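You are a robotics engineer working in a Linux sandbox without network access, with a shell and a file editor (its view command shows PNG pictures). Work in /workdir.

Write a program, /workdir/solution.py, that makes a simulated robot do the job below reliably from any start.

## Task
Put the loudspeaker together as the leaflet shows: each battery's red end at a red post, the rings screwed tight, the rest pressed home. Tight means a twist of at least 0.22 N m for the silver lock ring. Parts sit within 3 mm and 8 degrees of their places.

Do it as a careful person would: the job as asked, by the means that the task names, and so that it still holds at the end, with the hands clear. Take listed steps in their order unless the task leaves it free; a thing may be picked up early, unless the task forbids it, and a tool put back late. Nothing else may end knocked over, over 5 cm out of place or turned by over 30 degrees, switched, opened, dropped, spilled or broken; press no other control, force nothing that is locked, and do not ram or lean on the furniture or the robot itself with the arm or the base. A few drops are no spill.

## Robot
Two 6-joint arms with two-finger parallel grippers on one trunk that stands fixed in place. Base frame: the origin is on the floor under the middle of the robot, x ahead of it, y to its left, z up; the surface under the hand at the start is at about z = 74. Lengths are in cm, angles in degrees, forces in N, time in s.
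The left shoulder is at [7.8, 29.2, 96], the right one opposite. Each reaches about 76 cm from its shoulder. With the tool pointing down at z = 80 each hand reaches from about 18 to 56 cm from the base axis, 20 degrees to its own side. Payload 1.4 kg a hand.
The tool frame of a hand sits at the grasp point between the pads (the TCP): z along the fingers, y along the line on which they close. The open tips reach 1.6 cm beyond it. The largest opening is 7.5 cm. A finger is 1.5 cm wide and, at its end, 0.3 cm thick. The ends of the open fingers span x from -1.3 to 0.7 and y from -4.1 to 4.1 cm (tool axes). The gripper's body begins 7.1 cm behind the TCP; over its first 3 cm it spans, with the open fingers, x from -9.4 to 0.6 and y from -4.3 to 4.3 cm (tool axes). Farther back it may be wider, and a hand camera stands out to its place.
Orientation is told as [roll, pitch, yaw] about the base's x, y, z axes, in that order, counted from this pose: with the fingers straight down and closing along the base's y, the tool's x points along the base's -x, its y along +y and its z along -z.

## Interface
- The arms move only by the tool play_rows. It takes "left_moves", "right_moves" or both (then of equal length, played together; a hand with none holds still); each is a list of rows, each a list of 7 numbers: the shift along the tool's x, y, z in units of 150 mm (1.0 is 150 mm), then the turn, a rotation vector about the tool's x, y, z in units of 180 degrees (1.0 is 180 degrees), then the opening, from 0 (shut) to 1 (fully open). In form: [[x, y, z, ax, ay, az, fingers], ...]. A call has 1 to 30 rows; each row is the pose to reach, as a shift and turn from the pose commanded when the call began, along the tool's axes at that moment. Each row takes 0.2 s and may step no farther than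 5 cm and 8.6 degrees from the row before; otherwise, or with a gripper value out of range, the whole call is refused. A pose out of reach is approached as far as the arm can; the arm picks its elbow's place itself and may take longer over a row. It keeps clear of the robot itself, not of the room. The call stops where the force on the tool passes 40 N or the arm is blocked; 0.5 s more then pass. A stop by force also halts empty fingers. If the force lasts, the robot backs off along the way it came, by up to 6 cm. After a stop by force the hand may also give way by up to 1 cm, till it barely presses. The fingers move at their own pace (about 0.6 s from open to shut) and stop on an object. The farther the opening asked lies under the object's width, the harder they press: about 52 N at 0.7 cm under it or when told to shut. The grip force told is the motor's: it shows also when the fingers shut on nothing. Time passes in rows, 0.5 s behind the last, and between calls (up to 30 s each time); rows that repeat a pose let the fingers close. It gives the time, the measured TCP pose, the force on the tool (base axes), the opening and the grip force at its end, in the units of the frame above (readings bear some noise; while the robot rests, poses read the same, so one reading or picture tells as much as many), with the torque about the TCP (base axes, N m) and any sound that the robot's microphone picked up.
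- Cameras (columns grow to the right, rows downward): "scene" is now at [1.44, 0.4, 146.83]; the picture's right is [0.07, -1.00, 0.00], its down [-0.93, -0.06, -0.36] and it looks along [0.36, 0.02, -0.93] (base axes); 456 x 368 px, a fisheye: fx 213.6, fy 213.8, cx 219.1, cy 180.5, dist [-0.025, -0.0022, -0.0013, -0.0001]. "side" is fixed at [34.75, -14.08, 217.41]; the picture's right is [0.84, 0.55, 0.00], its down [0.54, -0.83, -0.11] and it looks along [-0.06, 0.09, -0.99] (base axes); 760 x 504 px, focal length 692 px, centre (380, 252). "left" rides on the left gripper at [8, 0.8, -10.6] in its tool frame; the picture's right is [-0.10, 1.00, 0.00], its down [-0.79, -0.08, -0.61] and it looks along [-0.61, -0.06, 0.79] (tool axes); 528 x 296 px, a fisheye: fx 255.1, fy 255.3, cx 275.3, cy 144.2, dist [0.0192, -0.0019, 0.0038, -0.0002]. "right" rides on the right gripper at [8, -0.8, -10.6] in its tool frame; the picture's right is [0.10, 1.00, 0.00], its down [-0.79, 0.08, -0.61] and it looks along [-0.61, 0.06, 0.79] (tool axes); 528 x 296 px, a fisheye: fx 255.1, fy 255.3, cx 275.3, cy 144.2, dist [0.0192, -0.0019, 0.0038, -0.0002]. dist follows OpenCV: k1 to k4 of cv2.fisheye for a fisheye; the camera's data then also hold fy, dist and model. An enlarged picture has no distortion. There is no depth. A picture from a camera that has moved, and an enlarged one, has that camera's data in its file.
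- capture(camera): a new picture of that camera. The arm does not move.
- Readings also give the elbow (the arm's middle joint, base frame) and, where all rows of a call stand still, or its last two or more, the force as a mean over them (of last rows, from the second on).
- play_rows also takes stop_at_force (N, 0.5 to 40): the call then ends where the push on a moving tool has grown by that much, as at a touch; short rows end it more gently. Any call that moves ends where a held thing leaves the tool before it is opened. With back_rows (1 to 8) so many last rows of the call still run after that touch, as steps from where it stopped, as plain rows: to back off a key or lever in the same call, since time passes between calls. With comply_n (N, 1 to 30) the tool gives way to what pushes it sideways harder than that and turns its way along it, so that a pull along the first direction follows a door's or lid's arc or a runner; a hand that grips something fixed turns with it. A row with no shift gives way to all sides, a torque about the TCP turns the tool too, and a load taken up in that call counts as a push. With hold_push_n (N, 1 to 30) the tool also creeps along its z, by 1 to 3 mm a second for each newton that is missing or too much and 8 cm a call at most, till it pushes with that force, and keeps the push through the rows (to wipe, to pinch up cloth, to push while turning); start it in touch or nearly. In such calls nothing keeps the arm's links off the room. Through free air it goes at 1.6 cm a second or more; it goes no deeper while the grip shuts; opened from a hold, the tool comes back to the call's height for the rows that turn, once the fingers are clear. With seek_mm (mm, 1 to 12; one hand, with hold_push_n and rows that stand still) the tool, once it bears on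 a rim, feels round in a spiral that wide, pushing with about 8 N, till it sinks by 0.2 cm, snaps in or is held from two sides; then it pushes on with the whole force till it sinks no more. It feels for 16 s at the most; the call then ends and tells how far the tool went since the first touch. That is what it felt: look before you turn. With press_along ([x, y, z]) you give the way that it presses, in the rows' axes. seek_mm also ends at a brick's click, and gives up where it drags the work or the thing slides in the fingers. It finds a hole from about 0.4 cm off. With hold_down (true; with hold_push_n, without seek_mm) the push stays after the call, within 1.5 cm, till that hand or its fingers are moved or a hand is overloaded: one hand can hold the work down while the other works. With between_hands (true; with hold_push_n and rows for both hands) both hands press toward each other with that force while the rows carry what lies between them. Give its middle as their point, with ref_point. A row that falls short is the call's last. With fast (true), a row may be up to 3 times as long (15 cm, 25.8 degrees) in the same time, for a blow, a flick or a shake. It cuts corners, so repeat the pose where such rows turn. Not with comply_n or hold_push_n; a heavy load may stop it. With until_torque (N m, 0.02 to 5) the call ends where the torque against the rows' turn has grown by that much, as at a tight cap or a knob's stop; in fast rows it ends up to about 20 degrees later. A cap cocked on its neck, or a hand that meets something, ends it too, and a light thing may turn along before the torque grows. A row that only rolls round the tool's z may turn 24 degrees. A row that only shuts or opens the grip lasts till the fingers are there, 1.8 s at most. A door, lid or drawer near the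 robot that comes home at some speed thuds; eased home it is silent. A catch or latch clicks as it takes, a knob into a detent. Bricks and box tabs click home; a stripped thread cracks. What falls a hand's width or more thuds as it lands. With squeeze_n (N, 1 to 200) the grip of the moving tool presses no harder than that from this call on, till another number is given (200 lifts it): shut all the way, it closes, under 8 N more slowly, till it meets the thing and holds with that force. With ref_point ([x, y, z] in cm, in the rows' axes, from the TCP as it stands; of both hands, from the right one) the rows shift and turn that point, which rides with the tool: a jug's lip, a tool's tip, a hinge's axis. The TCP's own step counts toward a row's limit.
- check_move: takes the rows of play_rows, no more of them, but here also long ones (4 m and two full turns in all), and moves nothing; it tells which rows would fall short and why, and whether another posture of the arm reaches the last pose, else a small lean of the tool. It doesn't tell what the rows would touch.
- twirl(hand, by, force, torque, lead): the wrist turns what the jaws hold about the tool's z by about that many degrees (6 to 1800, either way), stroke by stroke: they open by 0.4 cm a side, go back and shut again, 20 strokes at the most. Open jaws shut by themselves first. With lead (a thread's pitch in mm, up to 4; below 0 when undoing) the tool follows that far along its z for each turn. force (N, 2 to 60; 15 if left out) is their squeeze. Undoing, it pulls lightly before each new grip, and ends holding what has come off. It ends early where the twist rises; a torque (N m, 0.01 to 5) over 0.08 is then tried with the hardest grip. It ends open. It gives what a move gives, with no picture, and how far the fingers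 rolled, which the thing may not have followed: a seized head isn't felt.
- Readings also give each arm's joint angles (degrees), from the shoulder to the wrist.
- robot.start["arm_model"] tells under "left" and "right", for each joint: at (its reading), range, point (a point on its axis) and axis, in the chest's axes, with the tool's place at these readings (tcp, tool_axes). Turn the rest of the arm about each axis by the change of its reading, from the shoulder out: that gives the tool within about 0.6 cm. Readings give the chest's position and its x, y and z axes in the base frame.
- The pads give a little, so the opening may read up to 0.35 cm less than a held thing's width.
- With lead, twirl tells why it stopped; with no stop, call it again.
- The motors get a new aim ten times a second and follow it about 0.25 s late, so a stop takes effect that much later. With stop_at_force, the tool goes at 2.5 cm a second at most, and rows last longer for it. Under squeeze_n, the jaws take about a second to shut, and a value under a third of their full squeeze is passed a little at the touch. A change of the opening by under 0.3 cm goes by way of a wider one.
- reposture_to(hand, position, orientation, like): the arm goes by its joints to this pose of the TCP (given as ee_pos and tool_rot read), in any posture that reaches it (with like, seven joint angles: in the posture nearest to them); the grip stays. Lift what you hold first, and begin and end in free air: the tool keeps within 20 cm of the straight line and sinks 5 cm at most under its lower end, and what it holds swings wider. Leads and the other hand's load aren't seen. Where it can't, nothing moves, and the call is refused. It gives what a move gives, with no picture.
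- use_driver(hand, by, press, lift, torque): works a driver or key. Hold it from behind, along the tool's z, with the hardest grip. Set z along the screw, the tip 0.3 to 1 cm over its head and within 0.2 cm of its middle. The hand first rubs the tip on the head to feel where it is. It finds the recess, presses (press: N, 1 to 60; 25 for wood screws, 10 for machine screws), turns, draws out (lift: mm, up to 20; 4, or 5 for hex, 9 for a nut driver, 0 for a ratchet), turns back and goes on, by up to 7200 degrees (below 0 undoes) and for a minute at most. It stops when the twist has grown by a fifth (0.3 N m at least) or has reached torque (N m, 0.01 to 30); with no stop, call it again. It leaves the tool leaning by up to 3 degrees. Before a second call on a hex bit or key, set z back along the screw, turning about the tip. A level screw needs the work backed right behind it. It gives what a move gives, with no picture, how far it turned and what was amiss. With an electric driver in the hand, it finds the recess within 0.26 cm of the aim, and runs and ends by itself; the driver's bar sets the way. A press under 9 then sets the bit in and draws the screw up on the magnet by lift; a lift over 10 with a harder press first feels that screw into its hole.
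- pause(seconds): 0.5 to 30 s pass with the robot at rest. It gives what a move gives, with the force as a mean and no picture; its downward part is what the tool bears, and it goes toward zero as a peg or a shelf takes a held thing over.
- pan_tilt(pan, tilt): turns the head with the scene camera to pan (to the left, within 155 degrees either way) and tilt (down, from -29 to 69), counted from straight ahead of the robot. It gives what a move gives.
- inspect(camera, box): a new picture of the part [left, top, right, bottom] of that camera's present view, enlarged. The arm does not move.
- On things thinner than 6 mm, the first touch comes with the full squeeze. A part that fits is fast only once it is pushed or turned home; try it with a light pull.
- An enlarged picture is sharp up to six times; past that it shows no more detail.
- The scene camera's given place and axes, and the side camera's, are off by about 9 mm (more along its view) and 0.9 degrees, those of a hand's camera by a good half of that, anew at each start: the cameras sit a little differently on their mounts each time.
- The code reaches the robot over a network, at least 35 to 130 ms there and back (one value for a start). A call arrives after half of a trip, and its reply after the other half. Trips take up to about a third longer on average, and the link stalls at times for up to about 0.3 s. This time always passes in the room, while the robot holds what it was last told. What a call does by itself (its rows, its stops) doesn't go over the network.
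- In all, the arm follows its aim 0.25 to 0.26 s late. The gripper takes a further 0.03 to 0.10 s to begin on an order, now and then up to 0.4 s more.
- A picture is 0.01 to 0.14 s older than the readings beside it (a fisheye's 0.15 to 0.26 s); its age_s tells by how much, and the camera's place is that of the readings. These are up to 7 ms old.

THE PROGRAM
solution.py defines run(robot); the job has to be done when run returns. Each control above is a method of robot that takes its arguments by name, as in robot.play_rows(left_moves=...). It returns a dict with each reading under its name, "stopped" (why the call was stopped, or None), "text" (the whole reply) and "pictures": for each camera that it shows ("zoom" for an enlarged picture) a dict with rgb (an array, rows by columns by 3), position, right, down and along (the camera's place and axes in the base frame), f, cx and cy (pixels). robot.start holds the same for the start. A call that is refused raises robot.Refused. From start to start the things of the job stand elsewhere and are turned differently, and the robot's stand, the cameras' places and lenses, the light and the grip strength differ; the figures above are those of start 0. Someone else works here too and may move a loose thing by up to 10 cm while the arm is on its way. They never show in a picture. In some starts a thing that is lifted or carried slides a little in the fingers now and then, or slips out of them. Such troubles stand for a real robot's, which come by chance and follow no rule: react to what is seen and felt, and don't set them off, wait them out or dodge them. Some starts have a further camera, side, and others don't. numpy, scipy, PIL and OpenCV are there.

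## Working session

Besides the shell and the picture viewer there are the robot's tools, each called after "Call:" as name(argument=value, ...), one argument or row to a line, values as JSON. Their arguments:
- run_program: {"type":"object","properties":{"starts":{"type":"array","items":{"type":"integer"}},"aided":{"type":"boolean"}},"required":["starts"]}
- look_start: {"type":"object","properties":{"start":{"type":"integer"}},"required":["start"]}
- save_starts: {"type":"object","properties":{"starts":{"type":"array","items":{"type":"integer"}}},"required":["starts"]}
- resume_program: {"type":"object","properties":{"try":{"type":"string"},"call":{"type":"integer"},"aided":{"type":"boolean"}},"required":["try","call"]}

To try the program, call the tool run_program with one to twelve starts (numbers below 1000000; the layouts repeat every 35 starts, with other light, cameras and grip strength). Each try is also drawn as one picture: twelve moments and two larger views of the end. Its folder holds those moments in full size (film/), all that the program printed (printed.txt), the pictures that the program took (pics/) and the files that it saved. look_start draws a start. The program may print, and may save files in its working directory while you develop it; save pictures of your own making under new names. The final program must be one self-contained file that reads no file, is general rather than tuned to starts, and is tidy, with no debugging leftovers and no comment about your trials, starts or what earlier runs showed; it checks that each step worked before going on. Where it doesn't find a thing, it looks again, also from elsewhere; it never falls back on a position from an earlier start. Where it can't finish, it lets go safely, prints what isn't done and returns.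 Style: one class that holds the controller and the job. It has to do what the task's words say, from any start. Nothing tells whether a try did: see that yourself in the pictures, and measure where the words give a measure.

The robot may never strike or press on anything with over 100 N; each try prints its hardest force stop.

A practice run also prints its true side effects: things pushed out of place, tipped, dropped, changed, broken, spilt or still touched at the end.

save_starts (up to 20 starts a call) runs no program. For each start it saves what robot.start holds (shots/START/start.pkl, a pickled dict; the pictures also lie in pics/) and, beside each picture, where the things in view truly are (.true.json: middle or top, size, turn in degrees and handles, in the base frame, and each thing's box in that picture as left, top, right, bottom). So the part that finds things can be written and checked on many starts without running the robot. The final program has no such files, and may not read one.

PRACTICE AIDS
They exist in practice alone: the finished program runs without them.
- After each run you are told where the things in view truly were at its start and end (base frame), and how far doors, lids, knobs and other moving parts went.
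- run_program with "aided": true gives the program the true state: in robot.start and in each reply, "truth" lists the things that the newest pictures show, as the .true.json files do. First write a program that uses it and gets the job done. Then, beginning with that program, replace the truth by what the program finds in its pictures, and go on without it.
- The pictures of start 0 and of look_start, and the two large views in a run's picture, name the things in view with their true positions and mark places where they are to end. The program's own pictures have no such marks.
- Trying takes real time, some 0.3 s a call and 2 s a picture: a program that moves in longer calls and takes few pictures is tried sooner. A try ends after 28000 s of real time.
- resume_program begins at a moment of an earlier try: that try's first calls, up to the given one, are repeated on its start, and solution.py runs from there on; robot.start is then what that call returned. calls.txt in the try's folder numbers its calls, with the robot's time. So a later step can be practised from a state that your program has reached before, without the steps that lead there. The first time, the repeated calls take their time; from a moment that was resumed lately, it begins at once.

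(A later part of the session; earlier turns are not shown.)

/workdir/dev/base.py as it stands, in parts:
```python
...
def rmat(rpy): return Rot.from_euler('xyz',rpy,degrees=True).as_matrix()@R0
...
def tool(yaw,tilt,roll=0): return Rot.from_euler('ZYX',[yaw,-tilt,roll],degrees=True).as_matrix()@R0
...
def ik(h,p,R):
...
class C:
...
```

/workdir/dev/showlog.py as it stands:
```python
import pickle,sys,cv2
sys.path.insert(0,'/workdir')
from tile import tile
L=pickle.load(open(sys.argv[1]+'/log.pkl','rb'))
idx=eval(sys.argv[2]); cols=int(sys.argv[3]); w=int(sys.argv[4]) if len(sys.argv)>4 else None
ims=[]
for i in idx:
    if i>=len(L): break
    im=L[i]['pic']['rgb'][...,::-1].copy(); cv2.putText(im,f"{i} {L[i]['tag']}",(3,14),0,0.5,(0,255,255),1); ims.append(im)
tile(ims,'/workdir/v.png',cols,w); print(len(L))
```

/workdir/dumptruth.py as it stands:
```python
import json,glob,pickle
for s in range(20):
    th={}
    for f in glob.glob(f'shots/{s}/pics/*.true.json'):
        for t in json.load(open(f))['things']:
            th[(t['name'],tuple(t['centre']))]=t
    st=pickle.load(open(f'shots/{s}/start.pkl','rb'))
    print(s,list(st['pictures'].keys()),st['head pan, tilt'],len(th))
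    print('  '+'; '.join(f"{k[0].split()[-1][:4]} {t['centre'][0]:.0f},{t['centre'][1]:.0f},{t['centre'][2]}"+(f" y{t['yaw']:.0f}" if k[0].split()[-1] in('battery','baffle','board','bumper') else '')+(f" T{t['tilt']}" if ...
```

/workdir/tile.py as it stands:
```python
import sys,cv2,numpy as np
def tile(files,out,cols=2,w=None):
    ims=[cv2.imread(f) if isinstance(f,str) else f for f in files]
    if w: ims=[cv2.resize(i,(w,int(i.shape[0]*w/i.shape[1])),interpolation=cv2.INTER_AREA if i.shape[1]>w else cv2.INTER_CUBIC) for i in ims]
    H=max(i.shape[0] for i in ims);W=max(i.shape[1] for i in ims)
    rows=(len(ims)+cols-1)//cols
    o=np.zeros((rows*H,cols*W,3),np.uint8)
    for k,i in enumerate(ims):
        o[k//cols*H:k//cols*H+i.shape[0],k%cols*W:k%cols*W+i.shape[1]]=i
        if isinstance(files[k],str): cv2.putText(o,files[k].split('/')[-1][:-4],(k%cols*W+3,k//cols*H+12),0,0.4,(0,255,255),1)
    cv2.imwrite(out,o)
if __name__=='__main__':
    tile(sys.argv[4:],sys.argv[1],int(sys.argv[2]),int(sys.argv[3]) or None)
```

View /workdir/v.png

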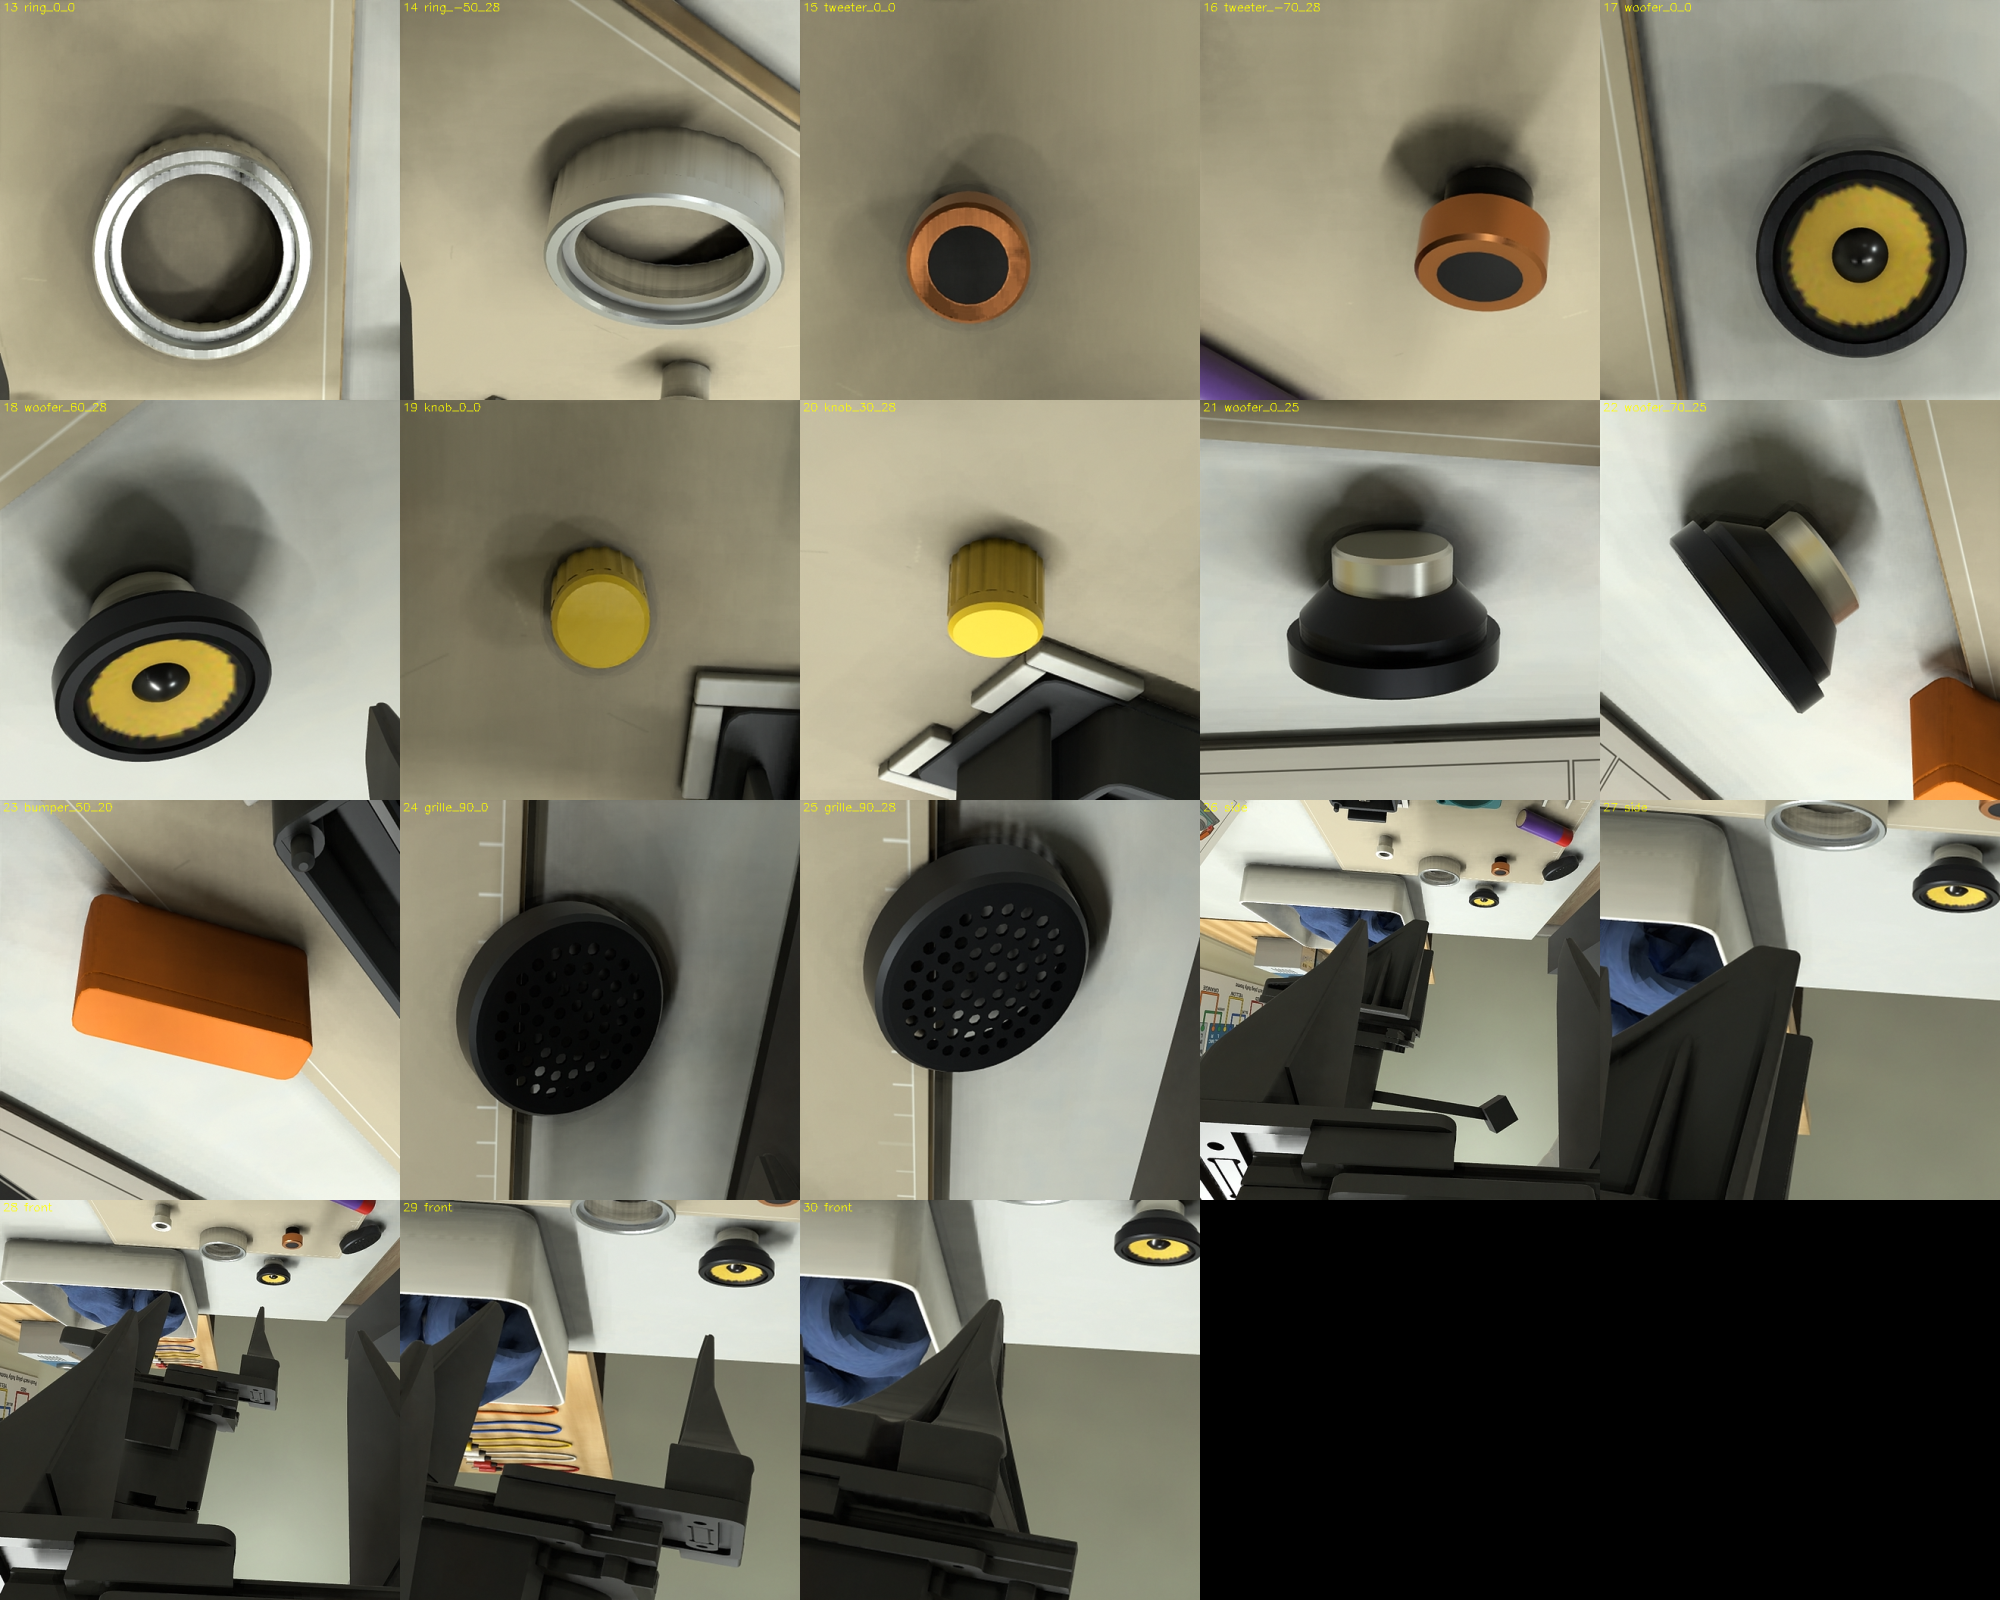

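```bash
cd /workdir; cat > dev/t.py <<'EOF'
exec(open('dev/base.py').read())
L=pickle.load(open('runs/006_start7/log.pkl','rb'))
T={0:[32.7,.2,76.4],1:[32.7,.2,76.4],2:[24.4,.2,76],3:[24.4,-8.3,76],11:[41.9,20,76.2],13:[35.7,26.2,76],14:[35.7,26.2,76],15:[27.9,22.9,76],16:[27.9,22.9,76],19:[37.1,-14.7,75.8],20:[37.1,-14.7,75.8]}
for i,P in T.items():
    p=L[i]['pic'];v=np.array([p['right'],p['down'],p['along']])@(np.array(P)-p['position'])
    h=L[i]['cam']
    print(i,L[i]['tag'],(p['f']*v[:2]/v[2]+[p['cx'],p['cy']])/528*480,p['f'],p['cx'],p['cy'],v,L[i]['r'][h+'_ee_pos'],L[i]['r'][h+'_tool_rot'],L[i]['cmd'][h][0])
ims=[cv2.rotate(L[i]['pic']['rgb'][...,::-1],cv2.ROTATE_180) for i in (26,27,29)]
cv2.imwrite('v.png',(255*(np.hstack(ims)/255.)**0.6).astype(np.uint8))
for i in (26,27,29): print({k:v for k,v in L[i]['pic'].items() if k!='rgb'},L[i]['r']['left_ee_pos'],L[i]['r']['left_tool_rot'])
EOF
python3 dev/t.py
```

```text
0 baffle_0_0 [241.1  188.82] 392.8 256.2 364.3 [ 0.52 -9.06 22.73] [33.92, -0.21, 89.36] [-0.9, -0.2, -0.6] [34.  0. 88.]
1 board_0_0 [250.86 237.33] 1207.1 246.6 743.7 [ 0.55 -9.07 22.67] [33.92, -0.21, 89.36] [-0.9, -0.2, -0.6] [34.  0. 88.]
2 board_0_0 [255.02 226.72] 1044.4 258.1 651.9 [ 0.45 -8.12 21.07] [25.89, -0.18, 86.98] [-0.5, 0.2, -0.4] [26.  0. 86.]
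3 bat_0_0 [270.27 267.1 ] 990.4 658.3 640.2 [-7.88 -7.56 21.62] [25.89, -0.18, 86.98] [-0.5, 0.2, -0.4] [26.  0. 86.]
11 tube_-20_28 [238.04 248.02] 1449.5 204.6 534.3 [ 0.75 -3.44 19.09] [37.9, 20.89, 81.47] [-0.2, -27.1, -20.9] [38. 21. 81.]
13 ring_0_0 [241.53 247.13] 1072.0 248.8 553.6 [ 0.31 -5.1  19.42] [35.71, 25.99, 83.82] [-0.4, 0.3, 0.3] [36. 26. 83.]
14 ring_-50_28 [234.35 239.88] 1121.0 262.7 446.4 [-0.09 -3.25 19.98] [32.73, 30.0, 81.5] [-0.5, -27.0, -49.5] [33. 30. 81.]
15 tweeter_0_0 [249.25 246.89] 1405.1 283.5 639.0 [-0.12 -4.77 18.25] [28.55, 23.1, 82.69] [-0.4, 1.0, -0.4] [29. 23. 82.]
16 tweeter_-70_28 [222.29 237.05] 1447.5 241.3 551.7 [ 0.04 -3.77 18.77] [26.61, 26.17, 81.48] [-1.2, -26.9, -69.3] [27. 26. 81.]
19 knob_0_0 [238.76 242.23] 1393.9 241.8 660.5 [ 0.27 -5.19 18.37] [37.82, -15.03, 82.96] [0.3, 0.6, 0.5] [ 38. -15.  82.]
20 knob_30_28 [241.75 236.28] 1461.6 234.9 511.7 [ 0.41 -3.33 19.34] [33.56, -17.3, 81.21] [-0.2, -26.7, 29.6] [ 34. -17.  81.]
{'position': array([ 34.5 , -21.49,  97.45]), 'right': array([-0.99, -0.08, -0.07]), 'down': array([-0.08,  0.14,  0.99]), 'along': array([-0.07,  0.99, -0.14]), 'f': 508.8, 'cx': 353.4, 'cy': 235.6, 'age_s': 0.196} [35.37, 8.15, 90.83] [-0.1, -1.0, -0.4]
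{'position': array([ 34.49, -21.46,  97.42]), 'right': array([-0.99, -0.08, -0.07]), 'down': array([-0.08,  0.13,  0.99]), 'along': array([-0.07,  0.99, -0.14]), 'f': 1465.6, 'cx': 393.4, 'cy': 440.8, 'age_s': 0.176} [35.37, 8.15, 90.83] [-0.1, -1.0, -0.4]
{'position': array([ 34.44, -21.41,  97.45]), 'right': array([-0.99, -0.07, -0.07]), 'down': array([-0.08,  0.13,  0.99]), 'along': array([-0.06,  0.99, -0.14]), 'f': 1260.5, 'cx': 371.2, 'cy': 380.9, 'age_s': 0.175} [34.97, 8.31, 89.45] [-0.8, 1.4, -87.1]
```

View /workdir/v.png

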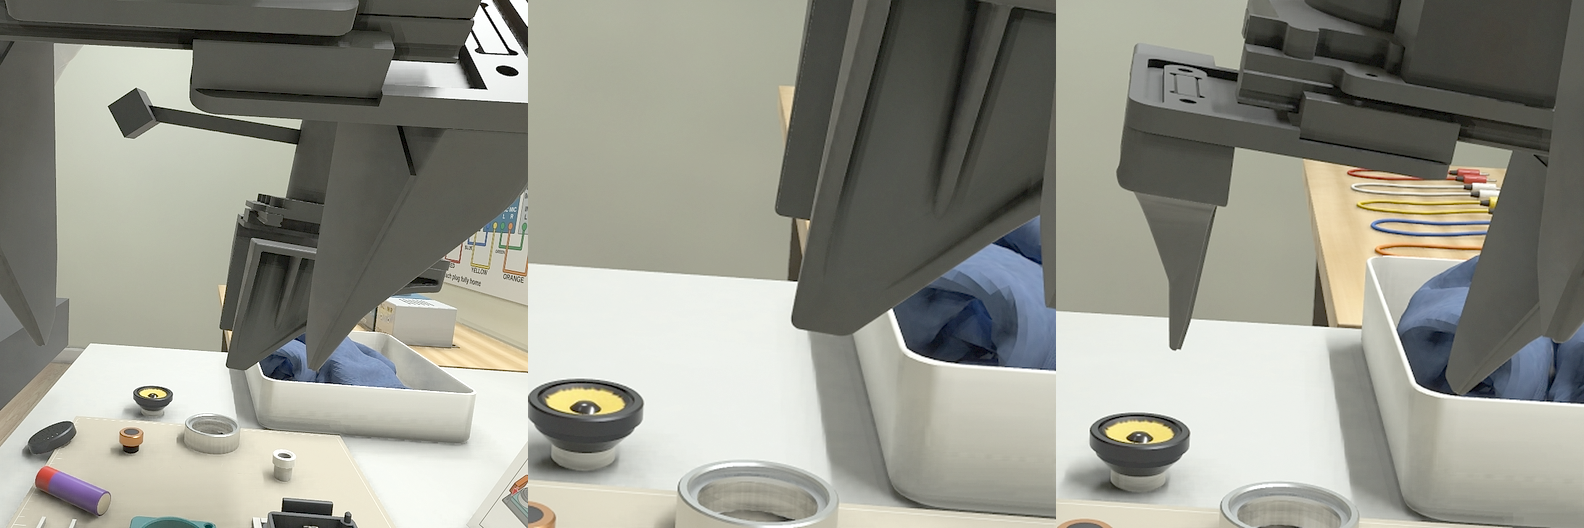

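```bash
cd /workdir; cat > dev/t.py <<'EOF'
exec(open('dev/base.py').read())
ims=[]
for s in range(12):
    st=pickle.load(open(f'shots/{s}/start.pkl','rb'))
    p=st['pictures']['left'];R=rmat(st['left_tool_rot']);A=np.array([p['right'],p['down'],p['along']])
    im=cv2.resize(p['rgb'][110:200,170:400,::-1],None,fx=2.5,fy=2.5,interpolation=cv2.INTER_CUBIC)
    for y in(-3.75,3.75):
        v=A@(st['left_ee_pos']+R@[.6,y,1.6]-p['position']);th=np.arctan2(np.hypot(v[0],v[1]),v[2]);th*=1+.0192*th**2
        u=np.array([p['cx'],p['cy']])+p['f']*th*v[:2]/np.hypot(v[0],v[1])
        cv2.circle(im,tuple(((u-[170,110])*2.5).astype(int)),3,(0,0,255),1)
    ims.append(im)
cv2.imwrite('v.png',np.vstack([np.hstack(ims[i:i+3]) for i in range(0,12,3)]))
EOF
python3 dev/t.py
```

```text
(no output)
```

View /workdir/v.png

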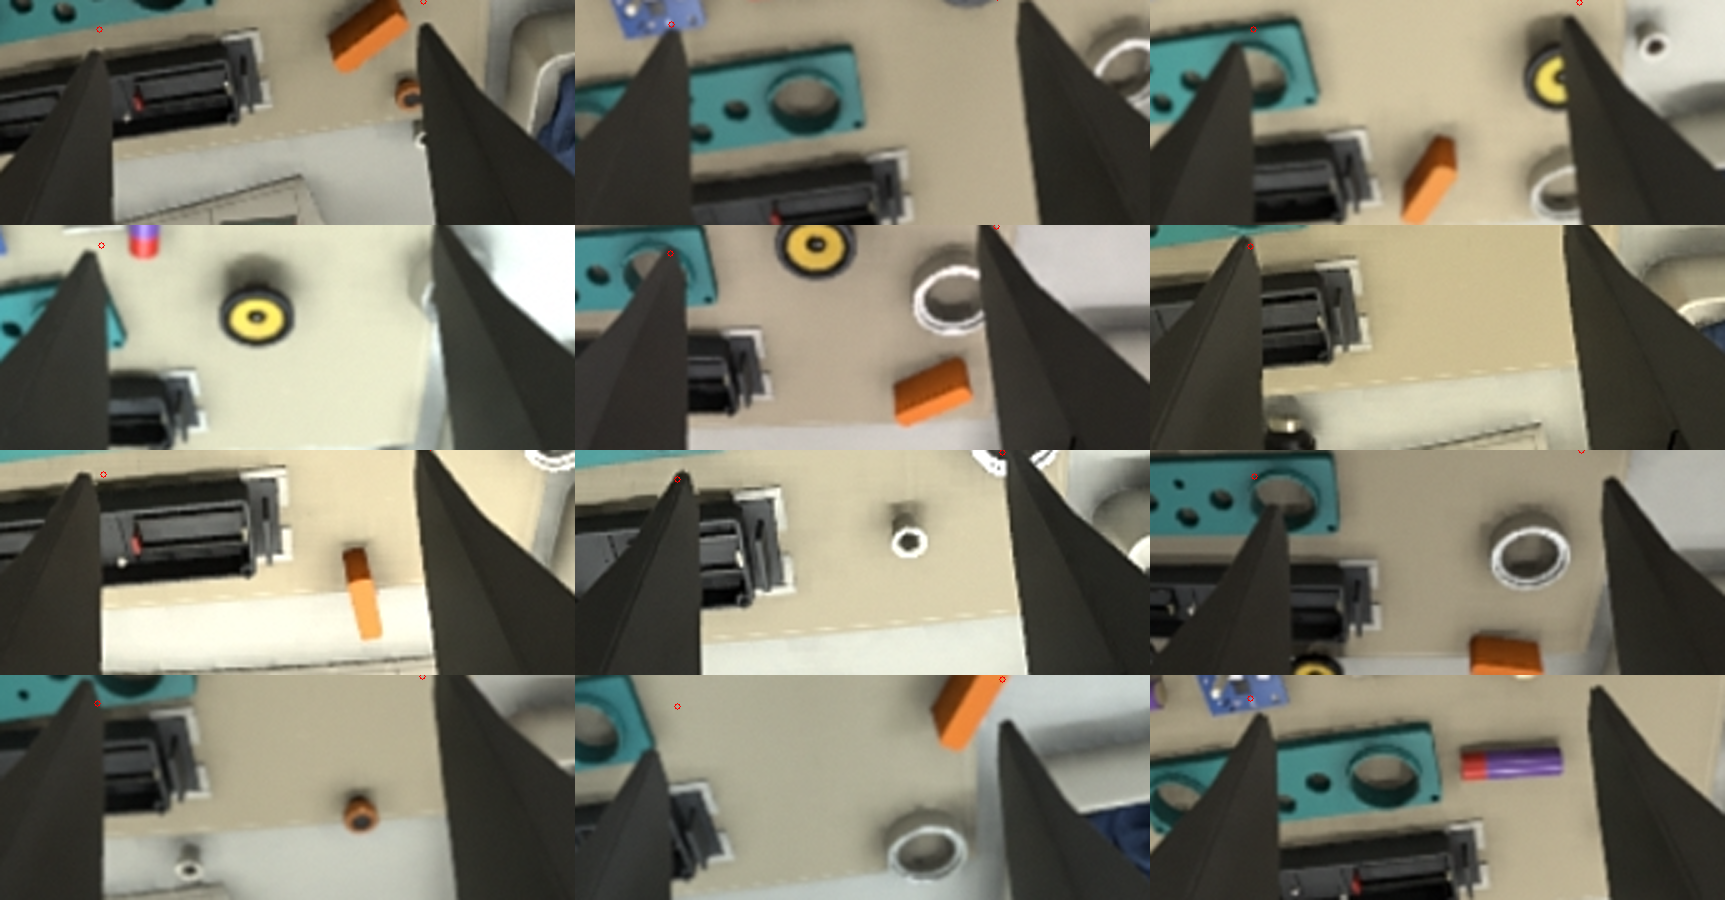

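```bash
cd /workdir
cat > dev/t.py <<'EOF'
exec(open('dev/base.py').read())
import json
def rect(f,z,x0,x1,y0,y1,s):
    p=json.load(open(f+'.json'));im=cv2.imread(f+'.png')
    X,Y=np.meshgrid(np.arange(x1,x0,-1/s),np.arange(y1,y0,-1/s),indexing='ij')
    v=(np.stack([X,Y,0*X+z],-1)-p['position'])@np.array([p['right'],p['down'],p['along']]).T
    u=(p['f']*v[...,:2]/v[...,2:]+[p['cx'],p['cy']]).astype(np.float32)
    o=cv2.remap(im,u[...,0],u[...,1],cv2.INTER_CUBIC)
    o=(255*(o/255.)**.7).astype(np.uint8)
    for x in range(x0,x1): cv2.putText(o,str(x),(0,int((x1-x)*s)),0,.4,(0,0,255)); o[min(int((x1-x)*s),o.shape[0]-1),::8]=(0,255,255)
    for y in range(y0,y1): cv2.putText(o,str(y),(int((y1-y)*s),10),0,.4,(0,0,255)); o[::8,min(int((y1-y)*s),o.shape[1]-1)]=(0,255,255)
    return o
cv2.imwrite('v.png',rect('runs/004_start0/pics/011_zoom',76.4,24,52,-11,19,50))
EOF
python3 dev/t.py
```

```text
(no output)
```

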